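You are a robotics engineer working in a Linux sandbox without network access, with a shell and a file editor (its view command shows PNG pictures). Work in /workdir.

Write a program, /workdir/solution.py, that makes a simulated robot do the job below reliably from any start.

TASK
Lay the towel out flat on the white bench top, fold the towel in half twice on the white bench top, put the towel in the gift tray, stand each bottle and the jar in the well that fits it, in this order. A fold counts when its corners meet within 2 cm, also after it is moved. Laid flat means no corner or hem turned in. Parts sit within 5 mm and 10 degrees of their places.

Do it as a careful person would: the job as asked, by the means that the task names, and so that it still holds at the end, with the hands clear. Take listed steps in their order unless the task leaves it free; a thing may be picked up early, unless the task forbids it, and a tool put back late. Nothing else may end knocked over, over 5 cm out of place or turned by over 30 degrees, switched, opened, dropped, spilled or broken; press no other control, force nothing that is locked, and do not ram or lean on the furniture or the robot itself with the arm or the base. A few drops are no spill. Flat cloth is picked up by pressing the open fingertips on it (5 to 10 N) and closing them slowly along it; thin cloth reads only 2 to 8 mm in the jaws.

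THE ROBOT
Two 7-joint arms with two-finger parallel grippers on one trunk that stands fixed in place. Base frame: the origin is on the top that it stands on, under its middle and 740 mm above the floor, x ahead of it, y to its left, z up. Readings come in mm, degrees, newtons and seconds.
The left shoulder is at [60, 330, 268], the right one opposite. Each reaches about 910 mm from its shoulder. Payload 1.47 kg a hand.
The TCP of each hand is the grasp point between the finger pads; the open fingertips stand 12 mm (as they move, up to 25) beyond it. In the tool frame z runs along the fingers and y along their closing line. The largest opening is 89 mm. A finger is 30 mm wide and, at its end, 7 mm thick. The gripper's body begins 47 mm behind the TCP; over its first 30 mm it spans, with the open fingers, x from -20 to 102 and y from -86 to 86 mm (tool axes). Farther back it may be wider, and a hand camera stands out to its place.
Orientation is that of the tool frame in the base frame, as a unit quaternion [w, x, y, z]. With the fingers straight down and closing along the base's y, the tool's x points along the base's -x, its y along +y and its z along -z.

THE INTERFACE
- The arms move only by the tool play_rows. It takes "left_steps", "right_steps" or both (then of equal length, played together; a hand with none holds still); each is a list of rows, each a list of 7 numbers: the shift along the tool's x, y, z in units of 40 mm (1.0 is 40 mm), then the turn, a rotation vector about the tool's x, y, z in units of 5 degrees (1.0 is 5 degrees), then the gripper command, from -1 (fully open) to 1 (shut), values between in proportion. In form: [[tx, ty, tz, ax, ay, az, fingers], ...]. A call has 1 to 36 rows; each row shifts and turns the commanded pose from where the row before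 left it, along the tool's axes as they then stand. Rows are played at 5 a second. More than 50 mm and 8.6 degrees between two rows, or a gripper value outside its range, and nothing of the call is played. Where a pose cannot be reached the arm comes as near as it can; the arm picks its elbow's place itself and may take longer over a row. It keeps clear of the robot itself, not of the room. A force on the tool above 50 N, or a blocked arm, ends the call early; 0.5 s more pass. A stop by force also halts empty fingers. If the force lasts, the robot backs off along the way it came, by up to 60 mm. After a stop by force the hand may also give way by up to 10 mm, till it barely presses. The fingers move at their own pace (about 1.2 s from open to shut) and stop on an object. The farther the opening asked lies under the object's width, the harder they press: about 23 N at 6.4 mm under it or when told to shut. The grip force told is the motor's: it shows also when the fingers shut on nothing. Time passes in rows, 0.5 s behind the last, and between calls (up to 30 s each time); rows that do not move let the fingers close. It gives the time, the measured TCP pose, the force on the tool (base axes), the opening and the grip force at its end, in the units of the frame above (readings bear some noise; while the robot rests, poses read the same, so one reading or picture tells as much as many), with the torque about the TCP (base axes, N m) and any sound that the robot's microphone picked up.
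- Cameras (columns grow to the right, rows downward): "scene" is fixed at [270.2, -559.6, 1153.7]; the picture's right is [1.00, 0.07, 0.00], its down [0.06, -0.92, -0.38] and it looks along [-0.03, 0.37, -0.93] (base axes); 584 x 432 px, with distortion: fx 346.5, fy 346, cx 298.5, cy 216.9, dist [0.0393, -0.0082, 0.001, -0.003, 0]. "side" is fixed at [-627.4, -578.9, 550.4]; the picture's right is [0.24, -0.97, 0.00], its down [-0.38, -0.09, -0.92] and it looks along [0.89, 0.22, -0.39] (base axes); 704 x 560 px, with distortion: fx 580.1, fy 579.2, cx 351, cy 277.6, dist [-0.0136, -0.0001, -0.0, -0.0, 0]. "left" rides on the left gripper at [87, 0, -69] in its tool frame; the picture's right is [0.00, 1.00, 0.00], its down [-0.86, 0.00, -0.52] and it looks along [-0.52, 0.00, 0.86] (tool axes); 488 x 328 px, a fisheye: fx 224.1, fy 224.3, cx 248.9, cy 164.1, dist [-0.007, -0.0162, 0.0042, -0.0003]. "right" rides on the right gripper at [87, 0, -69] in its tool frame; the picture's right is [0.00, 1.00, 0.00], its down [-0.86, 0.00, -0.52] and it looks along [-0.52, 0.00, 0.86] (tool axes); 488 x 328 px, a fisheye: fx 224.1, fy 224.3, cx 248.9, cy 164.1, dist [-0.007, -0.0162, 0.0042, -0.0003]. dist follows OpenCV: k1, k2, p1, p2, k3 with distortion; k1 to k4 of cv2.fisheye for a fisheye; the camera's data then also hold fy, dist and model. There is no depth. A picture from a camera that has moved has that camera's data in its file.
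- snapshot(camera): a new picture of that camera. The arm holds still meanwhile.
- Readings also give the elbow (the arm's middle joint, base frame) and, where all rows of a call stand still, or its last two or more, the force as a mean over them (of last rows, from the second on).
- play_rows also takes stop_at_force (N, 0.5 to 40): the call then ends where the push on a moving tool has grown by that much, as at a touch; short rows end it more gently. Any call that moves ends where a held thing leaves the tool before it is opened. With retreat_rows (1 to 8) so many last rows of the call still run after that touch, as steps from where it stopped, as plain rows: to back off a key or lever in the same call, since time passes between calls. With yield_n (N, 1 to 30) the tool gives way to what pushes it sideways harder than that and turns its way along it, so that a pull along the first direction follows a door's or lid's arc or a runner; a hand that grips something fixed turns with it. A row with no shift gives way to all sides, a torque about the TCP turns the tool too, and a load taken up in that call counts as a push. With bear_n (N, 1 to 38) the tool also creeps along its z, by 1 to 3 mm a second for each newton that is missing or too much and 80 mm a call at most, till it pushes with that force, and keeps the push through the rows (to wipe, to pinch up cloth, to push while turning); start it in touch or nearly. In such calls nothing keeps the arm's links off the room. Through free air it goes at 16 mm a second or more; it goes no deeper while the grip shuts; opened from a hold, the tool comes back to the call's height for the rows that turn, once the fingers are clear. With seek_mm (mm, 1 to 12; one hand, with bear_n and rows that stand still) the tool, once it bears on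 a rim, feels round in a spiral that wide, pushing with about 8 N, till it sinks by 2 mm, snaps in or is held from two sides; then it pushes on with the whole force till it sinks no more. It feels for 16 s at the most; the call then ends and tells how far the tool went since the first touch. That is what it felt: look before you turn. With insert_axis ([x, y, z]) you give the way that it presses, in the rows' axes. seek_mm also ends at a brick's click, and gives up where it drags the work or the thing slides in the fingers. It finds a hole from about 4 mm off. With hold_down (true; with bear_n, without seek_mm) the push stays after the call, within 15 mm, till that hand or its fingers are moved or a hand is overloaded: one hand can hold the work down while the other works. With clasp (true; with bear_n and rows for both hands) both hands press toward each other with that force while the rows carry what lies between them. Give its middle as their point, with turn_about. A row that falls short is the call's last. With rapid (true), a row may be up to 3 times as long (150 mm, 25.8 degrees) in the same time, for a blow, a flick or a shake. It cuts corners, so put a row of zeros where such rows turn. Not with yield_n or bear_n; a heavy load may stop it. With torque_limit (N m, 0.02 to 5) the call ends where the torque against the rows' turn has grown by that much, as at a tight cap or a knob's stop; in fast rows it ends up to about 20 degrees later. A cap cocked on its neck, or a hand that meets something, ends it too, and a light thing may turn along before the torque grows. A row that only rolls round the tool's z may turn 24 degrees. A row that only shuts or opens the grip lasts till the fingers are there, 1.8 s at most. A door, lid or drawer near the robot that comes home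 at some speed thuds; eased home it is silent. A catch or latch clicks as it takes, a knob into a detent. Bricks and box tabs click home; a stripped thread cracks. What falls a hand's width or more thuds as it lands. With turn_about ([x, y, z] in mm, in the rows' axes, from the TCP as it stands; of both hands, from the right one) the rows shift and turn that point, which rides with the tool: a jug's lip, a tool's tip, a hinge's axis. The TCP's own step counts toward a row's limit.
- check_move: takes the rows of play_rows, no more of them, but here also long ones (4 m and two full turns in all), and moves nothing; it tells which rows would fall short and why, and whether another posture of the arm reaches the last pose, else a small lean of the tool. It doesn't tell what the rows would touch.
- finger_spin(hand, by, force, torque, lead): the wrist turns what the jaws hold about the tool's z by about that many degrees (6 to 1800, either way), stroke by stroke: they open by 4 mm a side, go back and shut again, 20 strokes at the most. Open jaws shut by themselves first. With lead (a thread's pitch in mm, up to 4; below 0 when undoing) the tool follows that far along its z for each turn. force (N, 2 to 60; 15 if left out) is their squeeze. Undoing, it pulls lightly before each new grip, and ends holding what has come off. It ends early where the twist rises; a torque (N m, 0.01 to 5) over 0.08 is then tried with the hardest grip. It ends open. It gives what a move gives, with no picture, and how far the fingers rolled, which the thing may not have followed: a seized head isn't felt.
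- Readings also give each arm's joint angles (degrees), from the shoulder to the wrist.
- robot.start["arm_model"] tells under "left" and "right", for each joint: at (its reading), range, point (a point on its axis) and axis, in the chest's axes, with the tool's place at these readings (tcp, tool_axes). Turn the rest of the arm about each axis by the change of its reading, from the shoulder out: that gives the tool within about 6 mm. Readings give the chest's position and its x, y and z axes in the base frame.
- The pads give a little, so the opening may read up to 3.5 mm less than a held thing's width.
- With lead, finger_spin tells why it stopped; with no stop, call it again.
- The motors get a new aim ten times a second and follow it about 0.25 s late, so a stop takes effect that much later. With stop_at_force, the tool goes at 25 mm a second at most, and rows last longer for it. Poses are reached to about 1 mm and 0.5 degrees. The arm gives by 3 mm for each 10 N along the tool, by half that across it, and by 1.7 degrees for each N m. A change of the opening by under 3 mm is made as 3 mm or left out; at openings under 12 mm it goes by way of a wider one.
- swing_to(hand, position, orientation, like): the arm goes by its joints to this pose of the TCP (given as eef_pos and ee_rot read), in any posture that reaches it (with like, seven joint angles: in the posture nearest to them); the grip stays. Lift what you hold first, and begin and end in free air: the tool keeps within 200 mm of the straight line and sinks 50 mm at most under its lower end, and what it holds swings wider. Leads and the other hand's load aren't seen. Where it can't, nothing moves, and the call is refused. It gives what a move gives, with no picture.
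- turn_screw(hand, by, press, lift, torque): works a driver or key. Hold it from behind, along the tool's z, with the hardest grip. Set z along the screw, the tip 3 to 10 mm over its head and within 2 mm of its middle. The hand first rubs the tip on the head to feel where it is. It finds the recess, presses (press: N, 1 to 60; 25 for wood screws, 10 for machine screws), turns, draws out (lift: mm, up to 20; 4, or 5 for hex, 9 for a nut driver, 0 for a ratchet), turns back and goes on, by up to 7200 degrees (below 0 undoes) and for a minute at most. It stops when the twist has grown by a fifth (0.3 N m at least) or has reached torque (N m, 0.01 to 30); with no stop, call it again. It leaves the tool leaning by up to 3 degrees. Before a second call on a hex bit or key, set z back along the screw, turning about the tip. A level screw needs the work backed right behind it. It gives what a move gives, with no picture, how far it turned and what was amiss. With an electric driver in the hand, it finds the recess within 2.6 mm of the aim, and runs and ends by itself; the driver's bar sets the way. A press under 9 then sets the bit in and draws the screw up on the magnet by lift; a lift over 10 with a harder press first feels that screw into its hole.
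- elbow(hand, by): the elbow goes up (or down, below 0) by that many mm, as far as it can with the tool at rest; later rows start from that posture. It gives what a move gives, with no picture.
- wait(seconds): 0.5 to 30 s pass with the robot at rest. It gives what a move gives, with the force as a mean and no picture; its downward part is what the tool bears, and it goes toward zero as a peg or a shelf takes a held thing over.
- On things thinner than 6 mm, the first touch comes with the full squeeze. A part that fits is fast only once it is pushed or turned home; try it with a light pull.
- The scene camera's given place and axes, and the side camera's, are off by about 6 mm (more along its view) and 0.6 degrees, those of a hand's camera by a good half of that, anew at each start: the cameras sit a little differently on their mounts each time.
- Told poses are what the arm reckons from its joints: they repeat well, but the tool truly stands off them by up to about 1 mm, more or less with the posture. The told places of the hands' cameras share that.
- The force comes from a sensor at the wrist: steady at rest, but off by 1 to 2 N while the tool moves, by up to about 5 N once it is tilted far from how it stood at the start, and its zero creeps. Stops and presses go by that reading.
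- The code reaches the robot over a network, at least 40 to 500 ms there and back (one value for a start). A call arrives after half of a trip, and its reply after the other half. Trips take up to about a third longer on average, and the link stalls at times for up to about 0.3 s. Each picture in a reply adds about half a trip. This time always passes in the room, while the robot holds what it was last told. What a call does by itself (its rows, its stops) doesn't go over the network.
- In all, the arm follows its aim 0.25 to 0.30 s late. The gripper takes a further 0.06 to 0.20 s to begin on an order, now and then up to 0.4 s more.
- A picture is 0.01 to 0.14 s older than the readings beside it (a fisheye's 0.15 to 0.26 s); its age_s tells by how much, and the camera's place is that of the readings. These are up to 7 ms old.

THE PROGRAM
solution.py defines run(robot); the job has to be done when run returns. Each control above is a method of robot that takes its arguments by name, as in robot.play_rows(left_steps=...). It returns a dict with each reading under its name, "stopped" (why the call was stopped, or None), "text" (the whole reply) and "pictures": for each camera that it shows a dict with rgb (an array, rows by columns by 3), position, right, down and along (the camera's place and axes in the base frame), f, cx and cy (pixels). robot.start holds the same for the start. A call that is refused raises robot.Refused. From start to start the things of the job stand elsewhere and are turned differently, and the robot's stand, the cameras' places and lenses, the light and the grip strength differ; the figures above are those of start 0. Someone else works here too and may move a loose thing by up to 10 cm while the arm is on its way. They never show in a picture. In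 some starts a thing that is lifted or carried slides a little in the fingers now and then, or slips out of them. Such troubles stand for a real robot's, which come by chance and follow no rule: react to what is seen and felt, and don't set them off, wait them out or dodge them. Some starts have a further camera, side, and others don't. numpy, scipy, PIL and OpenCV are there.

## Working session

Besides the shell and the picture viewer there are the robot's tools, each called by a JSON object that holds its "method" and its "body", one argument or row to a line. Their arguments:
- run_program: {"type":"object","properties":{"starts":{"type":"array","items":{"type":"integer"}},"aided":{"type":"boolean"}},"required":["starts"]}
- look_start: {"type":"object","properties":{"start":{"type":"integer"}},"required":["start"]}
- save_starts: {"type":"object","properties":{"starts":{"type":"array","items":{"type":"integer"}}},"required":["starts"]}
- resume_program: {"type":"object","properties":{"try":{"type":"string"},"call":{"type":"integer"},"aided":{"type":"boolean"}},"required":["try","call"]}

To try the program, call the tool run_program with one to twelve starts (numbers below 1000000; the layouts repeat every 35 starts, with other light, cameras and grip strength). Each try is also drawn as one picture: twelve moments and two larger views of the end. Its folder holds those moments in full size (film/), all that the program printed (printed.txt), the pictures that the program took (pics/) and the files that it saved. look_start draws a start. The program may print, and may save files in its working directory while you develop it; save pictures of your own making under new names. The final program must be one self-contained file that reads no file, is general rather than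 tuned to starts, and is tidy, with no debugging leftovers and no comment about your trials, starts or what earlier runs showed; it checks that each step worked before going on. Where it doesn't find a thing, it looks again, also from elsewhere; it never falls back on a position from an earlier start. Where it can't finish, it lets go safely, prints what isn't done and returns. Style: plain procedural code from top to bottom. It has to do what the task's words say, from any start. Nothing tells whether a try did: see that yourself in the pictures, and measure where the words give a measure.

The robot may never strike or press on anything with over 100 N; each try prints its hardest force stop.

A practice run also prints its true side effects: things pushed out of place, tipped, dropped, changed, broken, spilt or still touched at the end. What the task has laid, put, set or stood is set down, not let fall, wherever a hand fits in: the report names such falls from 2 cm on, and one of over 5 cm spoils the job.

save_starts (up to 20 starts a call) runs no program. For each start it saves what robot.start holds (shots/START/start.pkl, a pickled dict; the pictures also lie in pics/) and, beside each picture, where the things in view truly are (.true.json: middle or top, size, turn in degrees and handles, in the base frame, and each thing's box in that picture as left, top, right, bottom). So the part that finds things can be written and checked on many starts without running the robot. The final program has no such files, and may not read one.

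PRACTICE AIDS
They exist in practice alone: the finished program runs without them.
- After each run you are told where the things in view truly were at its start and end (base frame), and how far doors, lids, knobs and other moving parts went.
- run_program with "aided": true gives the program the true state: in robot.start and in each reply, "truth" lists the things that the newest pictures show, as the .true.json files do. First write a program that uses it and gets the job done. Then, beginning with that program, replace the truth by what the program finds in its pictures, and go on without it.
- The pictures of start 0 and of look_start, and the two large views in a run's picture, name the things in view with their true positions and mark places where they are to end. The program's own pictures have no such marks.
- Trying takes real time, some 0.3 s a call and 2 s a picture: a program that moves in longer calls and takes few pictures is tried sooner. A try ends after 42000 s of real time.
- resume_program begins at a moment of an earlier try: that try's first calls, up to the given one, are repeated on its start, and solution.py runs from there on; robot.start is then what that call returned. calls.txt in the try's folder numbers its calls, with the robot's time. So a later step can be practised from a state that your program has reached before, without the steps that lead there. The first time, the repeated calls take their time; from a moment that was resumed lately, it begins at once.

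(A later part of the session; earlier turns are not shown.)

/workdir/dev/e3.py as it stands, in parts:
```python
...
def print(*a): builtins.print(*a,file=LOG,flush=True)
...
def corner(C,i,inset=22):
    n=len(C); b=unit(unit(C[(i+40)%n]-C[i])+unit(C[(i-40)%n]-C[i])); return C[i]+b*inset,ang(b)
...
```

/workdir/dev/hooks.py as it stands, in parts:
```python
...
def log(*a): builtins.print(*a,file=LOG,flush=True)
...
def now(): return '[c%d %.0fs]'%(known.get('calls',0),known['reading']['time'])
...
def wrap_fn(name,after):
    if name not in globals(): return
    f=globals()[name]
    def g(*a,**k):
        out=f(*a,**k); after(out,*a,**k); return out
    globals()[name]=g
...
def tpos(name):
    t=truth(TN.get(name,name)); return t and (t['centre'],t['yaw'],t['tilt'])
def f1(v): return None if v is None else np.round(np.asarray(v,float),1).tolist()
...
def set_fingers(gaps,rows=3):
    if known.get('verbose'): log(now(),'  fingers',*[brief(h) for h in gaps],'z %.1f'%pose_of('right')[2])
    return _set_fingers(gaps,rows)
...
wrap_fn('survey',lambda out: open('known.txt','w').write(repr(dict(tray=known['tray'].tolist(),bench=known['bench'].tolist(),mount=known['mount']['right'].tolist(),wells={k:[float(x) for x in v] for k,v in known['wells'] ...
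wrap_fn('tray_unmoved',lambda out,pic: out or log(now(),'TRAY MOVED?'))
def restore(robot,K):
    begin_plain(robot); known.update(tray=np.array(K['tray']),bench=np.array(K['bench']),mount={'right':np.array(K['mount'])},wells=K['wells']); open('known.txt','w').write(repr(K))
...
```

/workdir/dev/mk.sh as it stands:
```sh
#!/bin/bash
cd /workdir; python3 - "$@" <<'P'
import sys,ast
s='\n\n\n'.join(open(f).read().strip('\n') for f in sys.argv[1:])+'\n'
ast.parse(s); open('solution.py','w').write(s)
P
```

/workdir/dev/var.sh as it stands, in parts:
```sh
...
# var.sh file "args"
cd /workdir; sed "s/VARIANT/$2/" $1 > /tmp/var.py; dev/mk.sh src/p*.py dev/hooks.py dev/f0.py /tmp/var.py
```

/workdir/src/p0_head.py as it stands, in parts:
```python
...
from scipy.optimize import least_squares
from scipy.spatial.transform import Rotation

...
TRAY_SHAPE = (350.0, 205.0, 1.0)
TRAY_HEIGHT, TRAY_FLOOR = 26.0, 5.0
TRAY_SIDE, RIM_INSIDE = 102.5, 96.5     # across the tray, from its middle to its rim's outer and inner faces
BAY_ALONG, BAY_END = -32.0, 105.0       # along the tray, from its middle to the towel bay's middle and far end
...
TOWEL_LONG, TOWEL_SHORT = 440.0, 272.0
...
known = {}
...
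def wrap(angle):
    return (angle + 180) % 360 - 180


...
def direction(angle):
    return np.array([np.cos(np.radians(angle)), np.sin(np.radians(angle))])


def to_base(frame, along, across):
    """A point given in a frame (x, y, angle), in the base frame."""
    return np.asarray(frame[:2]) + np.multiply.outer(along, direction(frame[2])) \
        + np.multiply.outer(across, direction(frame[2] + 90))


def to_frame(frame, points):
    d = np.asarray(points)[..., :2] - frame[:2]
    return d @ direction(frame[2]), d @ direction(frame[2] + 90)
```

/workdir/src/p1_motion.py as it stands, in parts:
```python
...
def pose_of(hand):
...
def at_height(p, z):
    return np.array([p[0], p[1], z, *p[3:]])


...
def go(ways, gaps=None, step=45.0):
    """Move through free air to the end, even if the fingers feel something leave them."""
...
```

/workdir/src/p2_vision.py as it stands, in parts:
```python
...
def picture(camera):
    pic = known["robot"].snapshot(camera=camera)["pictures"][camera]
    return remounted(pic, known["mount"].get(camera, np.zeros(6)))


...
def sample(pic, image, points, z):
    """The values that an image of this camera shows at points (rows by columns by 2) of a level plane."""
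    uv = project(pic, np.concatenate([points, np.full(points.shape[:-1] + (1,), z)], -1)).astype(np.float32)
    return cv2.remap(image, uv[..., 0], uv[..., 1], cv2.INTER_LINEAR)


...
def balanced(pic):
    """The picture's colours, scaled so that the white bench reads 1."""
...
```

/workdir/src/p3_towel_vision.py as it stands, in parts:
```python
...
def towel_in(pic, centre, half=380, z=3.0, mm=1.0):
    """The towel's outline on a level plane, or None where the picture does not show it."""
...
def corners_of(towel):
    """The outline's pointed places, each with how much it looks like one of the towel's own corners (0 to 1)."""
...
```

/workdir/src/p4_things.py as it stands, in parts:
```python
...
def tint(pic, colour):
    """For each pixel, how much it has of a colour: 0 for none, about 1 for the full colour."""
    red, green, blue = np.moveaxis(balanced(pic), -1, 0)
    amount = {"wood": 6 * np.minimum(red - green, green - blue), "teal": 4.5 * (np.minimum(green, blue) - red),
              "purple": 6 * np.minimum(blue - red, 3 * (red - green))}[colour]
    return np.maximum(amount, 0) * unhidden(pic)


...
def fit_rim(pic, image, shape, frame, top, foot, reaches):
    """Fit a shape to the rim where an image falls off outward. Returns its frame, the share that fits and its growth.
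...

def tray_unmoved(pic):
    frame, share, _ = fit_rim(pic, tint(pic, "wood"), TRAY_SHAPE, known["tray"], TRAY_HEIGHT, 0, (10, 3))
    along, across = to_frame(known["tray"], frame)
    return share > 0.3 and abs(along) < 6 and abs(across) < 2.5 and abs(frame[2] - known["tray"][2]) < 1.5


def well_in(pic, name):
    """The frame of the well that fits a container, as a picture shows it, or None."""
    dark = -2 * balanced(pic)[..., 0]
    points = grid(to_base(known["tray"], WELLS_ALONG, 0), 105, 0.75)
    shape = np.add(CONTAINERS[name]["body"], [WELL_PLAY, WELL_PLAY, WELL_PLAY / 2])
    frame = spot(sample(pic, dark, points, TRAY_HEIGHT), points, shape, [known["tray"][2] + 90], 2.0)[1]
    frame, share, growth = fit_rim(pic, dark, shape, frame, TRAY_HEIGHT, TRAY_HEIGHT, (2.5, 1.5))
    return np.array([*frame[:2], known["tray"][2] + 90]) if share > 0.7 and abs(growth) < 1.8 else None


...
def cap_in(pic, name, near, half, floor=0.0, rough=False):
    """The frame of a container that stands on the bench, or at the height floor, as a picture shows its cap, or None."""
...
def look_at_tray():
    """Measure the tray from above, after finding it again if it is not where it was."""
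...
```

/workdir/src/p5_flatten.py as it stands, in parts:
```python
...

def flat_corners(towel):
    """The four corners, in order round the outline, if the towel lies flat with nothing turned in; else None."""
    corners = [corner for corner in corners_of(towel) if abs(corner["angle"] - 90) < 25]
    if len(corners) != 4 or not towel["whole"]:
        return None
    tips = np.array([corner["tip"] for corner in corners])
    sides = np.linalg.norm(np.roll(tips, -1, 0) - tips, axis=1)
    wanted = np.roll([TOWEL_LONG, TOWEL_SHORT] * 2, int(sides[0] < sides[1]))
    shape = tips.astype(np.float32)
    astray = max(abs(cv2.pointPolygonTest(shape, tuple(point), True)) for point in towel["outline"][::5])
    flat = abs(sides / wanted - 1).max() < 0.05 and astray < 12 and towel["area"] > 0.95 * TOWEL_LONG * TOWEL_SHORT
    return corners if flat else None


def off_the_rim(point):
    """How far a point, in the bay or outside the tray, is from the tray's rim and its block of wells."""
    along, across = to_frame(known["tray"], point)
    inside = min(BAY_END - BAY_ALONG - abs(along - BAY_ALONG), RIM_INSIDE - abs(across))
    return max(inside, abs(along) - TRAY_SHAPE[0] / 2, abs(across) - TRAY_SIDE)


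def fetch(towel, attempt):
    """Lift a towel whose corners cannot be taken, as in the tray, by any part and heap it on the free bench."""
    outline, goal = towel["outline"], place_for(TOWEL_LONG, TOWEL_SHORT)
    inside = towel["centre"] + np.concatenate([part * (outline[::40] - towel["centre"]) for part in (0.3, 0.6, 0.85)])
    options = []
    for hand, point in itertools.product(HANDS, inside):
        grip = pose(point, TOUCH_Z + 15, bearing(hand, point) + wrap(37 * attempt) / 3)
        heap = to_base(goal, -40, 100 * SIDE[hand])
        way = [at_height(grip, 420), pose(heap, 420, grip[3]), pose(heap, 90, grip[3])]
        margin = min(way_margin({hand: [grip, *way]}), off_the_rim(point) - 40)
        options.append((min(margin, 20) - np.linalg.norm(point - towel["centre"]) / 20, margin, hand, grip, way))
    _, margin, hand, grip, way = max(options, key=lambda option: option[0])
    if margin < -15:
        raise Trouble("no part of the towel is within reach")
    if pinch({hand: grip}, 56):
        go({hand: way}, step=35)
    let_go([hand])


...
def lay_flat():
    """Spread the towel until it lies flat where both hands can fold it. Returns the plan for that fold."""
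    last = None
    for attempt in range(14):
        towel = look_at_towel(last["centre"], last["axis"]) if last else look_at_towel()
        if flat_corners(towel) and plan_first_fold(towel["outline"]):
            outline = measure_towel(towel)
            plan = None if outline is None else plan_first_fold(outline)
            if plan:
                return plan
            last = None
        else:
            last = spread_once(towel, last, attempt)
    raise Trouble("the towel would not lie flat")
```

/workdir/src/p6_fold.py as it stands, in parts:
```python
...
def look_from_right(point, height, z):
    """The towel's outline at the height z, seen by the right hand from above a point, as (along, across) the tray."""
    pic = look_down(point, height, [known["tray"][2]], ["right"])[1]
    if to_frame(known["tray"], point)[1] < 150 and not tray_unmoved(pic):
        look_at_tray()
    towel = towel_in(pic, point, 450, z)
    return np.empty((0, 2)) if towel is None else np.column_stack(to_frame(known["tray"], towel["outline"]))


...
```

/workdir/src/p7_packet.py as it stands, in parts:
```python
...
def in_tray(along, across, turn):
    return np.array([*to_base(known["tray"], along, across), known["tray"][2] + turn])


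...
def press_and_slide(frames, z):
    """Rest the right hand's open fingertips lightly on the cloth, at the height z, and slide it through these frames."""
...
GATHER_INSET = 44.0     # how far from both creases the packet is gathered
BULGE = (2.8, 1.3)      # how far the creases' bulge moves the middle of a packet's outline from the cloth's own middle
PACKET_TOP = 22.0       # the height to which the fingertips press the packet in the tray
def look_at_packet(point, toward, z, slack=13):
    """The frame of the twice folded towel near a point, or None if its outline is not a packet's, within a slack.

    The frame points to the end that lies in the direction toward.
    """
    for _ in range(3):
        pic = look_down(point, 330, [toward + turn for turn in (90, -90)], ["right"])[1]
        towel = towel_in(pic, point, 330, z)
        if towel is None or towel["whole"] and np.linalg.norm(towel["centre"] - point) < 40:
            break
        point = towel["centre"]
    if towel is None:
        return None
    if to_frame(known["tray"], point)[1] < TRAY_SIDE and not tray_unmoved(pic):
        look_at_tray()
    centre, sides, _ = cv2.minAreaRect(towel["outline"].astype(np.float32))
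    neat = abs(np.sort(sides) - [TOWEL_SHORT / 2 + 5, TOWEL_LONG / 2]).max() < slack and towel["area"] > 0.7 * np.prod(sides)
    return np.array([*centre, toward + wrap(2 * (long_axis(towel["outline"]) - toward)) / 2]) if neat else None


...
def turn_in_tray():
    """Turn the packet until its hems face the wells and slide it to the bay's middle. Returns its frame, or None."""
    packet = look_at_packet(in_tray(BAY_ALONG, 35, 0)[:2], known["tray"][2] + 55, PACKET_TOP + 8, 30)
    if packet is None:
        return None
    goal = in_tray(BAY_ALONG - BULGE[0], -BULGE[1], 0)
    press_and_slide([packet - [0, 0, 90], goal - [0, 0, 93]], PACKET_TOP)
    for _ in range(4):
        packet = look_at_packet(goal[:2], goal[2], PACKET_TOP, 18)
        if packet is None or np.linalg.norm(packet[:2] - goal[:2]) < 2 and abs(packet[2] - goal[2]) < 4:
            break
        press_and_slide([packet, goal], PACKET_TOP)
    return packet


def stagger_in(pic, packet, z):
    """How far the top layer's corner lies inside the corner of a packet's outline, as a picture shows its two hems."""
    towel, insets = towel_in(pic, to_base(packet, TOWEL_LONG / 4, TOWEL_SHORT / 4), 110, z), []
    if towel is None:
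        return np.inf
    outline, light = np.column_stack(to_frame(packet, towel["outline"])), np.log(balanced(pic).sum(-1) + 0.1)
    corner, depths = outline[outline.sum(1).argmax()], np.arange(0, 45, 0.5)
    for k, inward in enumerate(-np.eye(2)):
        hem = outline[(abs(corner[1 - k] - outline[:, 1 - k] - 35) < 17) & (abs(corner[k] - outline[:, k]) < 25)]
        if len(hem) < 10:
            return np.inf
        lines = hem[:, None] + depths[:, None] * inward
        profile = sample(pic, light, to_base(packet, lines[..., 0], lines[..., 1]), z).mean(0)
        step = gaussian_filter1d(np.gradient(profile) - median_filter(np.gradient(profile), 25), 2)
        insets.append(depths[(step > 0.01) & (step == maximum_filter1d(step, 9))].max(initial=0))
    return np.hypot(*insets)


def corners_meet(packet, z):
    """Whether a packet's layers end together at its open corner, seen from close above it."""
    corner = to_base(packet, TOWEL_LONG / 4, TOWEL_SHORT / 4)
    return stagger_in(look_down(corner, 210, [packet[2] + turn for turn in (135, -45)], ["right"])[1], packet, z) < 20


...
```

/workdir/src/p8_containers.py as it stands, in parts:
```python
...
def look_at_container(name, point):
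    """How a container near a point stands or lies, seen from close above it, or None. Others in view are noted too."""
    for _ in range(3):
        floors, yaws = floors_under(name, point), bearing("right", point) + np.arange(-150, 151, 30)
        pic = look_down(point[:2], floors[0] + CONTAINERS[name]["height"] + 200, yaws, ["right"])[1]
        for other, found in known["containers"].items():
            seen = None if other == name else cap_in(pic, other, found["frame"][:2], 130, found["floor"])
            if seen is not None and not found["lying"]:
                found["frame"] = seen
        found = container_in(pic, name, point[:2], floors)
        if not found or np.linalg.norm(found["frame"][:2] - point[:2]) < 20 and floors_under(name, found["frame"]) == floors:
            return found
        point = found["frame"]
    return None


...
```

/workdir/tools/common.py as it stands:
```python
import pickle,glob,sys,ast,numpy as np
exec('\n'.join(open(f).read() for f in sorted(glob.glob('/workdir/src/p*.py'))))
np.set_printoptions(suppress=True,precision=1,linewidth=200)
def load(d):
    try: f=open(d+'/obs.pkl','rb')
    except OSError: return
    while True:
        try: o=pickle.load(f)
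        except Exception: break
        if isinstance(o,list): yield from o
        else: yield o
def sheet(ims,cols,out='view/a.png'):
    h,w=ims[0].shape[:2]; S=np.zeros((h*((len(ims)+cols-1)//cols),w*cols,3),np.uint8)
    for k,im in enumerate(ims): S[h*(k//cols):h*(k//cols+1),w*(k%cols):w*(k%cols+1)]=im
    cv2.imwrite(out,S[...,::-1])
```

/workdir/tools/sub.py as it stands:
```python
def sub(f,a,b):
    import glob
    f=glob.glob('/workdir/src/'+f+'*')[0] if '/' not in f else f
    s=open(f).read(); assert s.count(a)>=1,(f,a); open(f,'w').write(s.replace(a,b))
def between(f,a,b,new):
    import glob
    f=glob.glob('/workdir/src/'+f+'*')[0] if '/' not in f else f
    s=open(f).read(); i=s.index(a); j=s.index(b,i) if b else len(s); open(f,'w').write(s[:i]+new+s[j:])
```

```bash
cd /workdir && cat > /tmp/e.py <<'P'
exec(open('/workdir/tools/common.py').read())
import os
E=[]
for d in sorted(glob.glob('runs/09[2-9]*')+glob.glob('runs/10*')):
    if not os.path.exists(d+'/known.txt'): continue
    K=eval(open(d+'/known.txt').read()); known.update(tray=np.array(K['tray']),wells=K['wells'])
    for o in load(d):
        if o['tag']=='top' and o['all'] and abs(o['cam']['position'][2]-325)<12 and to_frame(known['tray'],o['centre'])[1]<150:
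            g=[t for t in o['all'] if t['name']=='gift tray']
            if not g: continue
            T=np.array([*g[0]['centre'][:2],g[0]['yaw']+90]); pic=o['cam']
            F,share,gr=fit_rim(pic,tint(pic,'wood'),TRAY_SHAPE,known['tray'],TRAY_HEIGHT,0,(10,3))
            print(d[5:],o['call'],int(pic['position'][2]),int(to_frame(known['tray'],o['centre'])[1]),np.array(to_frame(T,F)),'%.1f'%wrap(2*(F[2]-T[2])/2),'share %.2f gr %.1f'%(share,gr),'known',np.array(to_frame(T,known['tray'])))
P
python3 /tmp/e.py | head -70
```

```text
092_start104 95 317 86 [0.1 0.4] 0.0 share 0.62 gr 0.0 known [0.6 0.1]
092_start104 118 326 34 [0.1 0.3] 0.0 share 0.59 gr -0.3 known [0.6 0.1]
092_start104 124 327 0 [0.1 0.3] -0.1 share 0.95 gr -0.5 known [0.6 0.1]
093_start61 110 321 86 [-1.7  0.5] -0.2 share 0.55 gr 0.8 known [-0.4  1.7]
093_start61 205 322 86 [-2.   0.4] -0.2 share 0.57 gr 0.7 known [-0.4  1.7]
095_start56 90 320 86 [-0.1  1. ] 0.0 share 0.66 gr -0.2 known [0.1 0.6]
095_start56 98 321 86 [0.  1.1] 0.0 share 0.65 gr -0.2 known [0.1 0.6]
095_start56 141 331 -1 [0.2 0.6] -0.0 share 0.99 gr -0.2 known [0.1 2.6]
097_start56 23 319 86 [0.  1.2] 0.0 share 0.66 gr -0.3 known [0.1 0.6]
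097_start56 31 321 86 [-0.3  0.8] 0.1 share 0.66 gr 0.1 known [0.1 0.6]
098_start56 24 321 86 [-0.1  0.7] -0.1 share 0.66 gr -0.1 known [0.1 0.6]
098_start56 32 322 86 [0.1 1. ] 0.0 share 0.66 gr -0.1 known [0.1 0.6]
100_start41 113 317 86 [-0.9  1. ] -0.0 share 0.47 gr -0.3 known [0.5 1. ]
100_start41 139 328 35 [-0.6  0.7] 0.1 share 0.62 gr -0.6 known [0.5 1. ]
100_start41 146 328 0 [-0.1  0.4] 0.1 share 0.97 gr -0.6 known [0.5 1. ]
100_start41 157 328 0 [-0.2 -0.4] 0.1 share 0.98 gr -0.5 known [0.5 1. ]
100_start41 167 327 0 [0.2 0.4] 0.1 share 0.95 gr -0.6 known [0.5 1. ]
100_start44 135 319 86 [-1.4  1.3] 0.6 share 0.49 gr -0.4 known [0.4 0.4]
100_start44 162 329 35 [0.3 0.7] 0.3 share 0.62 gr -0.5 known [0.4 0.4]
100_start44 168 329 0 [ 0.6 -0.2] 0.3 share 0.98 gr -0.5 known [0.4 0.4]
100_start44 174 329 0 [0.1 1. ] 0.5 share 0.99 gr -0.6 known [0.4 0.4]
101_start37 121 326 86 [ 1.4 -0.7] 0.0 share 0.51 gr 0.1 known [ 0.5 -0.9]
101_start37 148 335 34 [ 1.  -0.6] 0.4 share 0.63 gr -0.2 known [0.5 1.1]
101_start37 154 335 -1 [ 0.1 -1.2] 0.4 share 1.00 gr -0.3 known [0.5 1.1]
101_start37 161 335 -1 [ 0.6 -0.9] 0.4 share 1.00 gr -0.5 known [0.5 1.1]
101_start42 112 318 86 [ 0.6 -0.5] 0.0 share 0.49 gr 0.3 known [ 0.1 -0.3]
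101_start42 139 328 35 [ 0.3 -0.1] 0.2 share 0.61 gr -0.1 known [0.1 0.7]
101_start42 146 328 -1 [-0.1  0.1] 0.2 share 0.99 gr -0.2 known [0.1 0.7]
101_start50 112 327 86 [1.3 0.3] -0.0 share 0.51 gr -0.1 known [ 1.4 -0.9]
101_start50 120 328 86 [1.2 0.2] 0.1 share 0.51 gr 0.0 known [ 1.4 -0.9]
101_start50 153 336 -1 [ 1.7 -0.1] 0.4 share 0.99 gr 0.1 known [1.4 1.1]
101_start51 89 323 86 [0.4 0.4] 0.1 share 0.54 gr -0.4 known [-0.9  0. ]
101_start51 114 331 34 [-0.2  0.6] 0.4 share 0.57 gr -0.7 known [-0.9  2. ]
101_start51 120 333 -1 [-0.9  0.5] 0.4 share 1.00 gr -0.8 known [-0.9  2. ]
101_start51 127 332 -1 [-0.6  0.7] 0.4 share 0.98 gr -0.9 known [-0.9  2. ]
101_start51 262 323 86 [0.4 0.7] 0.4 share 0.49 gr -0.2 known [-0.9  2. ]
101_start51 287 332 34 [0.1 0.8] 0.4 share 0.58 gr -0.5 known [-0.9  2. ]
101_start51 293 333 -1 [-0.1 -0.1] 0.4 share 0.98 gr -0.5 known [-0.9  2. ]
101_start60 105 322 86 [0.  0.4] 0.0 share 0.45 gr -0.1 known [0.2 0.2]
101_start60 113 323 86 [0.3 0.4] 0.1 share 0.48 gr -0.1 known [0.2 0.2]
101_start60 138 332 35 [0.3 0.3] 0.2 share 0.61 gr -0.3 known [0.2 1.2]
101_start60 145 333 -1 [0.1 0. ] 0.2 share 0.92 gr -0.4 known [0.2 1.2]
101_start60 156 333 -1 [0.1 0.1] 0.2 share 0.94 gr -0.3 known [0.2 1.2]
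101_start69 96 317 86 [-0.6 -0.2] -0.3 share 0.65 gr -0.2 known [-0.2 -0.7]
101_start69 120 325 35 [-0.3 -0.8] -0.2 share 0.60 gr -0.6 known [-0.2 -0.7]
101_start69 126 325 -1 [-0.8 -0.6] -0.2 share 0.95 gr -0.8 known [-0.2 -0.7]
101_start69 132 326 -1 [-0.3 -1. ] -0.1 share 0.97 gr -0.7 known [-0.2 -0.7]
```

```bash
cd /workdir && cat > /tmp/e.py <<'P'
exec(open('tools/sub.py').read())
between('p4','def tray_unmoved(pic):','def well_in(','''def follow_tray(pic):
    """Note a small shift of the tray that a picture shows; after a greater one, measure the tray anew."""
    frame, share, _ = fit_rim(pic, tint(pic, "wood"), TRAY_SHAPE, known["tray"], TRAY_HEIGHT, 0, (10, 3))
    if share > 0.3 and (abs(frame - known["tray"]) < [5, 5, 1.5]).all():
        known["tray"] = frame
    else:
        look_at_tray()


''')
sub('p6','''    if to_frame(known["tray"], point)[1] < 150 and not tray_unmoved(pic):
        look_at_tray()
''','''    if to_frame(known["tray"], point)[1] < 150:
        follow_tray(pic)
''')
sub('p7','''    if to_frame(known["tray"], point)[1] < TRAY_SIDE and not tray_unmoved(pic):
        look_at_tray()
    centre, sides, _ = cv2.minAreaRect(towel["outline"].astype(np.float32))
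''','''    if to_frame(known["tray"], point)[1] < TRAY_SIDE:
        follow_tray(pic)
    middle, sides, _ = cv2.minAreaRect(towel["outline"].astype(np.float32))
    centre = (middle + towel["centre"]) / 2
''')
sub('p7','BULGE = (2.8, 1.3)      #','BULGE = 1.3             #')
between('p7','    goal = in_tray(BAY_ALONG - BULGE[0]','def stagger_in','''    press_and_slide([packet - [0, 0, 90], in_tray(BAY_ALONG - BULGE, -BULGE, -93)], PACKET_TOP)
    for allowed in (1.5, 1.5, 2, 2.5, 3, np.inf):
        packet = look_at_packet(in_tray(BAY_ALONG, 0, 0)[:2], known["tray"][2], PACKET_TOP, 18)
        goal = in_tray(BAY_ALONG - BULGE, -BULGE, 0)
        if packet is None or np.linalg.norm(packet[:2] - goal[:2]) < allowed and abs(packet[2] - goal[2]) < 2.5 * allowed:
            return packet
        press_and_slide([packet, goal], PACKET_TOP)


''')
between('p7','def stagger_in','def corners_meet','''def stagger_in(pic, packet, z):
    """How far apart a packet's corners are: those that stand out in its outline, and the top one, found by its two hems."""
    towel, top = towel_in(pic, to_base(packet, TOWEL_LONG / 4, TOWEL_SHORT / 4), 110, z), []
    if towel is None:
        return np.inf
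    outline, light = np.column_stack(to_frame(packet, towel["outline"])), np.log(balanced(pic).sum(-1) + 0.1)
    tips, depths = [outline[(outline @ direction(angle)).argmax()] for angle in (45, 20, 70)], np.arange(0, 45, 0.5)
    for k, inward in enumerate(-np.eye(2)):
        hem = outline[(abs(tips[0][1 - k] - outline[:, 1 - k] - 35) < 17) & (abs(tips[0][k] - outline[:, k]) < 25)]
        if len(hem) < 10:
            return np.inf
        lines = hem[:, None] + depths[:, None] * inward
        profile = sample(pic, light, to_base(packet, lines[..., 0], lines[..., 1]), z).mean(0)
        step = gaussian_filter1d(np.gradient(profile) - median_filter(np.gradient(profile), 25), 2)
        top.append(hem[:, k].mean() - depths[(step > 0.01) & (step == maximum_filter1d(step, 9))].max(initial=0))
    return pdist([top, *tips]).max()


''')
sub('p7','packet, z) < 20','packet, z) < 17')
sub('p0','from scipy.spatial.transform','from scipy.spatial.distance import pdist\nfrom scipy.spatial.transform')
sub('p8','''            seen = None if other == name else cap_in(pic, other, found["frame"][:2], 130, found["floor"])
            if seen is not None and not found["lying"]:
                found["frame"] = seen
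''','''            if other != name and not found["lying"] and not found["floor"]:
                seen = cap_in(pic, other, found["frame"][:2], 130)
                if seen is not None and np.linalg.norm(seen[:2] - pic["position"][:2]) < 170:
                    found["frame"] = seen
''')
sub('p8','Others in view are noted too.','Its neighbours are noted too.')
s=open('src/p5_flatten.py').read()
i=s.index('def off_the_rim'); j=s.index('def fetch'); f=s[i:j]; s=s[:i]+s[j:]
s=s.replace('def flat_corners',f+'def flat_corners'); open('src/p5_flatten.py','w').write(s)
between('p5','def flat_corners','def fetch','''def lies_flat(towel):
    """Whether the towel lies flat on the bench, clear of the tray and with nothing turned in."""
    tips = np.array([corner["tip"] for corner in corners_of(towel) if abs(corner["angle"] - 90) < 25], np.float32)
    if len(tips) != 4 or not towel["whole"] or min(map(off_the_rim, towel["outline"][::3])) <= 0:
        return False
    sides = np.linalg.norm(np.roll(tips, -1, 0) - tips, axis=1)
    wanted = np.roll([TOWEL_LONG, TOWEL_SHORT] * 2, int(sides[0] < sides[1]))
    astray = max(abs(cv2.pointPolygonTest(tips, tuple(point), True)) for point in towel["outline"][::5])
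    return abs(sides / wanted - 1).max() < 0.05 and astray < 12 and towel["area"] > 0.95 * TOWEL_LONG * TOWEL_SHORT


''')
sub('p5','if flat_corners(towel) and','if lies_flat(towel) and')
sub('dev/hooks.py',"wrap_fn('tray_unmoved',lambda out,pic: out or log(now(),'TRAY MOVED?'))\n","")
P
python3 /tmp/e.py && grep -n "flat_corners\|tray_unmoved" -r src dev/hooks.py tools | head; echo 'TRIES=3' > /tmp/t3.py; dev/mk.sh src/p*.py dev/hooks.py /tmp/t3.py && python3 -c "
exec(open('tools/common.py').read())
for o in load('runs/101_start51'):
    if o['tag']=='corner': print(stagger_in(o['cam'],o['packet'],o['z']))
K=eval(open('runs/101_start42/known.txt').read()); known.update(tray=np.array(K['tray']))
for o in load('runs/101_start42'):
    if o['tag']=='top' and o['cam']['position'][2]>450:
        t=towel_in(o['cam'],o['centre']); print(o['call'],lies_flat(t),o['truth']['lies_open'],min(map(off_the_rim, t['outline'][::3])))
"; cat tools/last.sh
```

```text
tools/flatc.py:16:        a,b=to_frame(fr,p); cv2.circle(im,(int((a+20)*2),int((b+20)*2)),2,(0,255,255),-1); cv2.putText(im,'%s#%d z%.0f %s'%(d[5:8],k,p[2],'F' if flat_corners(t) else ''),(2,12),0,0.45,(0,0,255)); ims.append(im)
tools/flatc.py:17:    print(d[5:],k,bool(flat_corners(t)),' | '.join(row))
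tools/pics.py:27:            print(n,bool(flat_corners(t)),t['whole'],flat_info(t))
8.517263549974142
20.99041073367984
9.844491910892286
20.034645418092214
29 False 0.27 395.51792244374565
44 False 0.57 51.74686120003679
60 False 0.7 31.42990140079607
75 False 0.39 96.03004933744583
91 False 0.96 -2.6981426282492293
#!/bin/bash
# last.sh [cols size R]: log and pictures of the newest run (or $D)
cd /workdir; d=${D:-$(ls -td runs/* | head -1)}; grep -vE "\] (look|well|seat|take) (jar|shampoo|cond)" $d/log.txt | cut -c1-${W:-200} | sed 's/np.float64//g'; grep -E "None" $d/log.txt | grep -E "(jar|shampoo|cond)" | cut -c1-150; echo min wall $(grep -o "wall \[.*\]" $d/joints.txt | tr -d 'wal[],' | awk 'BEGIN{a=999;b=999}{if($1<a)a=$1;if($2<b)b=$2}END{print a,b}'); FLOW=1 R=${3:-260} python3 tools/obsview.py view/a.png ${1:-6} ${2:-230} top,corner $d
```

```bash
cd /workdir && sed -i 's/flat_corners/lies_flat/' tools/flatc.py tools/pics.py; for d in runs/100_* runs/101_*; do echo $d; grep -E "stagger|gather" $d/log.txt | cut -c1-170; done
```

```text
runs/100_start41
[c127 288s] #8 stagger 11.0 ([[0, 0, 3], [-1, -1, 8], [8, 7, 11], [-2, 6, 23]], 12)
[c132 302s] gather True r [351, 34, 37, -44] gap 14.1/24N F[0, 0, 7] [[-92, 396, 3], [-91, 395, 8], [-95, 404, 12], [-97, 391, 23]] 13
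[c172 379s] #13 stagger 11.0 ([[0, 0, 8], [-2, -4, 13], [0, -2, 18], [-11, -2, 30]], 11)
runs/100_start44
[c152 332s] #9 stagger 6.6 ([[0, 0, 3], [5, 5, 9], [14, 11, 15], [6, 8, 28]], 18)
[c156 344s] gather True r [424, -216, 38, 0] gap 13.7/26N F[0, 0, 7] [[-86, 408, 3], [-90, 415, 9], [-93, 422, 15], [-92, 411, 27]] 16
[c176 386s] #13 stagger 9.6 ([[0, 0, 8], [3, -4, 15], [4, -3, 21], [-6, -8, 33]], 11)
runs/101_start37
[c137 380s] #10 stagger 10.5 ([[0, 0, 3], [0, 5, 7], [9, 11, 10], [-6, 8, 29]], 15)
[c143 396s] gather True r [301, -217, 38, -43] gap 13.6/26N F[0, 0, 7] [[-88, 497, 3], [-94, 498, 8], [-98, 506, 12], [-97, 490, 28]] 16
[c163 444s] #14 stagger 11.0 ([[0, 0, 8], [-2, -1, 13], [2, 0, 18], [-11, -3, 32]], 13)
runs/101_start42
[c128 318s] #9 stagger 6.0 ([[0, 0, 3], [3, 2, 8], [9, 6, 13], [3, 5, 19]], 11)
[c132 331s] gather True r [347, -71, 37, -44] gap 15.2/25N F[0, 0, 7] [[-95, 395, 8], [-94, 392, 3], [-98, 393, 20], [-97, 401, 13]] 9
[c148 361s] #12 stagger 12.1 ([[0, 0, 8], [-2, -3, 14], [-2, -3, 20], [-10, -7, 25]], 12)
runs/101_start50
[c134 287s] #9 stagger 3.9 ([[0, 0, 3], [3, 4, 8], [5, 11, 13], [5, 8, 20]], 12)
[c139 302s] gather True r [351, -14, 37, -45] gap 13.3/28N F[0, 0, 7] [[-87, 400, 3], [-90, 404, 8], [-96, 407, 13], [-93, 402, 20]] 11
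[c155 334s] #12 stagger 6.7 ([[0, 0, 8], [-1, -5, 13], [-3, -3, 19], [-8, -6, 25]], 10)
runs/101_start51
[c105 264s] #8 stagger 10.0 ([[0, 0, 3], [4, -1, 8], [4, 8, 12], [-7, 8, 18]], 14)
[c109 277s] gather True r [347, -255, 38, -45] gap 13.9/24N F[-1, 0, 7] [[-97, 518, 13], [-99, 505, 19], [-90, 514, 3], [-88, 516, 8]] 16
[c131 326s] #12 stagger 21.2 ([[0, 0, 8], [0, -7, 14], [-3, -8, 19], [-19, -7, 25]], 20)
[c278 706s] #26 stagger 10.0 ([[0, 0, 3], [3, -1, 8], [11, 0, 11], [2, 1, 28]], 11)
[c282 718s] gather True r [344, -262, 38, -46] gap 12.4/23N F[0, -1, 8] [[-90, 505, 3], [-89, 508, 8], [-86, 515, 13], [-90, 502, 29]] 14
[c295 749s] #29 stagger 12.5 ([[0, 0, 8], [1, -5, 14], [8, -17, 19], [-6, -17, 32]], 19)
runs/101_start60
[c127 297s] #9 stagger 10.6 ([[0, 0, 3], [-1, 4, 8], [6, 12, 12], [-5, 8, 21]], 13)
[c132 311s] gather True r [352, 39, 38, -43] gap 14.3/26N F[0, 0, 7] [[-90, 352, 3], [-94, 352, 8], [-99, 359, 13], [-99, 345, 21]] 14
[c158 363s] #13 stagger 10.0 ([[0, 0, 8], [0, -3, 13], [2, 0, 19], [-8, -1, 26]], 10)
runs/101_start69
[c111 245s] #8 stagger 5.0 ([[0, 0, 3], [3, 4, 8], [11, 4, 12], [3, 8, 25]], 11)
[c115 258s] gather True r [399, -100, 38, 0] gap 14.4/27N F[-1, 0, 7] [[-34, 411, 24], [-27, 421, 13], [-30, 415, 8], [-26, 411, 3]] 12
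[c134 301s] #12 stagger 9.8 ([[0, 0, 11], [4, -6, 14], [9, -9, 18], [-1, -9, 30]], 13)
```

```bash
cd /workdir && cat > dev/lean.py <<'P'
def pack_towel(): return True
TRIES=1
_carry=carry; DONE=set()
def carry(name,plan,stops):
    if len(stops)==1 and name not in DONE:
        DONE.add(name); rng=np.random.default_rng(int(abs(known['tray'][1])*10)+len(DONE))
        p=stops[0].copy(); off=rng.uniform(4,16)*direction(rng.uniform(0,360)); p[:2]+=off
        _carry(name,plan,[p]); g=known['gap']['right']; set_fingers({'right':75},2)
        go({'right':[at_height(pose_of('right'),190)]}); set_fingers({'right':g},4); pic=picture('right')
        log(now(),'INJECT',name,f1(off),tpos(name)); return
    _carry(name,plan,stops)
P
dev/mk.sh src/p*.py dev/hooks.py dev/lean.py
```

```text
(no output)
```

{"method": "run_program", "body": {
  "starts": [0,4,13,18,27,36],
  "aided": true
}}

```text
start 0: the program ran to its end; ended at 641 s after 330 calls; force stops 0; side effects: none; picture: runs/102_start0/film.png
truly, at the start (base frame, mm): towel middle [308.0, 243.0, 20.0], its own corners [[318.0, 175.0, 3.0], [400.0, 269.0, 3.0], [168.0, 341.0, 4.0], [311.0, 125.0, 27.0]], 32% lying open; white bench top top [320.0, -50.0, 0.0], turned -90.0 degrees; tray top [328.0, -400.0, 5.0], turned -90.0 degrees; round conditioner bottle middle [222.0, -576.0, 44.0], turned -48.0 degrees; small shampoo bottle middle [58.0, -514.0, 51.0], turned -62.0 degrees; small mask jar middle [341.0, -605.0, 23.0], turned -178.0 degrees
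truly, at the end (base frame, mm): towel middle [308.0, 243.0, 20.0], its own corners [[318.0, 175.0, 3.0], [400.0, 269.0, 3.0], [168.0, 341.0, 4.0], [311.0, 125.0, 27.0]], 32% lying open; white bench top top [320.0, -50.0, 0.0], turned -90.0 degrees; tray top [329.0, -427.0, 5.0], turned -93.0 degrees; round conditioner bottle middle [531.0, -354.0, 42.0], turned -88.0 degrees; small shampoo bottle middle [502.0, -432.0, 56.0], turned 86.0 degrees; small mask jar middle [496.0, -503.0, 28.0], turned 93.0 degrees; gift tray middle [361.0, -429.0, 13.0], turned -93.0 degrees

start 4: the program ran to its end; ended at 428 s after 322 calls; force stops 0; side effects: none; picture: runs/102_start4/film.png
truly, at the start (base frame, mm): towel middle [363.0, 371.0, 19.0], its own corners [[389.0, 316.0, 3.0], [444.0, 416.0, 3.0], [225.0, 452.0, 3.0], [351.0, 237.0, 4.0]], 33% lying open; white bench top top [320.0, 150.0, 0.0], turned -90.0 degrees; tray top [328.0, -200.0, 5.0], turned -90.0 degrees; round conditioner bottle middle [426.0, -450.0, 44.0], turned 12.0 degrees; small shampoo bottle middle [576.0, -286.0, 51.0], turned 63.0 degrees; small mask jar middle [82.0, -226.0, 23.0], turned -134.0 degrees; gift tray middle [360.0, -200.0, 13.0], turned -90.0 degrees
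truly, at the end (base frame, mm): towel middle [363.0, 371.0, 19.0], its own corners [[389.0, 316.0, 3.0], [444.0, 416.0, 3.0], [225.0, 452.0, 3.0], [351.0, 237.0, 4.0]], 33% lying open; white bench top top [320.0, 150.0, 0.0], turned -90.0 degrees; tray top [328.0, -200.0, 5.0], turned -90.0 degrees; round conditioner bottle middle [502.0, -131.0, 50.0], turned 75.0 degrees; small shampoo bottle middle [500.0, -176.0, 63.0], turned 87.0 degrees; small mask jar middle [500.0, -263.0, 28.0], turned -40.0 degrees
Not done: standing the bottles and the jar in their wells (not in its well: the shampoo bottle).

start 13: the program ran to its end; ended at 479 s after 264 calls; force stops 0; side effects: none; picture: runs/102_start13/film.png
truly, at the start (base frame, mm): towel middle [316.0, 502.0, 22.0], its own corners [[312.0, 445.0, 3.0], [397.0, 529.0, 3.0], [220.0, 607.0, 3.0], [284.0, 377.0, 14.0]], 30% lying open; white bench top top [320.0, 200.0, 0.0], turned -90.0 degrees; tray top [328.0, -150.0, 5.0], turned -90.0 degrees; round conditioner bottle middle [383.0, -334.0, 44.0], turned 79.0 degrees; small shampoo bottle middle [461.0, -300.0, 51.0], turned -140.0 degrees; small mask jar middle [310.0, -337.0, 23.0], turned 162.0 degrees; gift tray middle [360.0, -150.0, 13.0], turned -90.0 degrees
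truly, at the end (base frame, mm): towel middle [316.0, 502.0, 22.0], its own corners [[312.0, 445.0, 3.0], [397.0, 529.0, 3.0], [220.0, 607.0, 3.0], [284.0, 377.0, 14.0]], 30% lying open; white bench top top [320.0, 200.0, 0.0], turned -90.0 degrees; tray top [328.0, -150.0, 5.0], turned -90.0 degrees; round conditioner bottle middle [501.0, -84.0, 49.0], turned 137.0 degrees; small shampoo bottle middle [501.0, -144.0, 56.0], turned -89.0 degrees; small mask jar middle [501.0, -215.0, 28.0], turned 126.0 degrees

start 18: the program ran to its end; ended at 373 s after 243 calls; force stops 0; side effects: none; picture: runs/102_start18/film.png
truly, at the start (base frame, mm): towel middle [321.0, -37.0, 22.0], its own corners [[316.0, -106.0, 3.0], [412.0, -27.0, 4.0], [231.0, 84.0, 3.0], [283.0, -158.0, 18.0]], 30% lying open; white bench top top [320.0, -250.0, 0.0], turned -90.0 degrees; tray top [328.0, -600.0, 5.0], turned -90.0 degrees; round conditioner bottle middle [378.0, -819.0, 44.0], turned -2.0 degrees; small shampoo bottle middle [271.0, -837.0, 51.0], turned -91.0 degrees; small mask jar middle [181.0, -782.0, 23.0], turned 159.0 degrees
truly, at the end (base frame, mm): towel middle [321.0, -37.0, 22.0], its own corners [[316.0, -106.0, 3.0], [412.0, -27.0, 4.0], [231.0, 84.0, 3.0], [283.0, -158.0, 18.0]], 30% lying open; white bench top top [320.0, -250.0, 0.0], turned -90.0 degrees; tray top [328.0, -600.0, 5.0], turned -90.0 degrees; round conditioner bottle middle [415.0, -535.0, 21.0], turned -92.0 degrees; small shampoo bottle middle [271.0, -837.0, 51.0], turned -91.0 degrees; small mask jar middle [181.0, -782.0, 23.0], turned 159.0 degrees; gift tray middle [360.0, -600.0, 13.0], turned -90.0 degrees
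Not done: standing the bottles and the jar in their wells (not in its well: the conditioner bottle and the jar and the shampoo bottle).

start 27: the program ran to its end; ended at 298 s after 176 calls; force stops 0; side effects: none; picture: runs/102_start27/film.png
truly, at the start (base frame, mm): towel middle [295.0, -22.0, 19.0], its own corners [[291.0, -91.0, 3.0], [386.0, -9.0, 3.0], [184.0, 122.0, 3.0], [232.0, -136.0, 14.0]], 36% lying open; white bench top top [320.0, -250.0, 0.0], turned -90.0 degrees; tray top [328.0, -600.0, 5.0], turned -90.0 degrees; round conditioner bottle middle [305.0, -801.0, 44.0], turned -13.0 degrees; small shampoo bottle middle [417.0, -817.0, 51.0], turned -90.0 degrees; small mask jar middle [84.0, -781.0, 23.0], turned -1.0 degrees
truly, at the end (base frame, mm): towel middle [295.0, -22.0, 19.0], its own corners [[291.0, -91.0, 3.0], [386.0, -9.0, 3.0], [184.0, 122.0, 3.0], [232.0, -136.0, 14.0]], 36% lying open; white bench top top [320.0, -250.0, 0.0], turned -90.0 degrees; tray top [328.0, -600.0, 5.0], turned -90.0 degrees; round conditioner bottle middle [500.0, -534.0, 49.0], turned -49.0 degrees; small shampoo bottle middle [500.0, -594.0, 56.0], turned -91.0 degrees; small mask jar middle [500.0, -665.0, 28.0], turned -169.0 degrees; gift tray middle [360.0, -600.0, 13.0], turned -90.0 degrees

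start 36: the program ran to its end; ended at 114 s after 68 calls; force stops 0; side effects: none; picture: runs/102_start36/film.png
truly, at the start (base frame, mm): towel middle [343.0, 206.0, 21.0], its own corners [[339.0, 125.0, 3.0], [431.0, 224.0, 3.0], [228.0, 314.0, 3.0], [323.0, 92.0, 18.0]], 30% lying open; white bench top top [320.0, -50.0, 0.0], turned -90.0 degrees; tray top [328.0, -400.0, 5.0], turned -90.0 degrees; round conditioner bottle middle [441.0, -579.0, 44.0], turned -88.0 degrees; small shampoo bottle middle [271.0, -600.0, 51.0], turned 162.0 degrees; small mask jar middle [68.0, -519.0, 23.0], turned 73.0 degrees
truly, at the end (base frame, mm): towel middle [343.0, 206.0, 21.0], its own corners [[339.0, 125.0, 3.0], [431.0, 224.0, 3.0], [228.0, 314.0, 3.0], [323.0, 92.0, 18.0]], 30% lying open; white bench top top [320.0, -50.0, 0.0], turned -90.0 degrees; tray top [328.0, -400.0, 5.0], turned -90.0 degrees; round conditioner bottle middle [708.0, -140.0, 16.0], turned 52.0 degrees; small shampoo bottle middle [271.0, -600.0, 51.0], turned 162.0 degrees; small mask jar middle [68.0, -519.0, 23.0], turned 73.0 degrees; gift tray middle [360.0, -400.0, 13.0], turned -90.0 degrees
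Not done: standing the bottles and the jar in their wells (an arm was stopped: stopped in row 33 (right hand): the arm was blocked (hand on something outside); the commanded pose is now the measured one).
```

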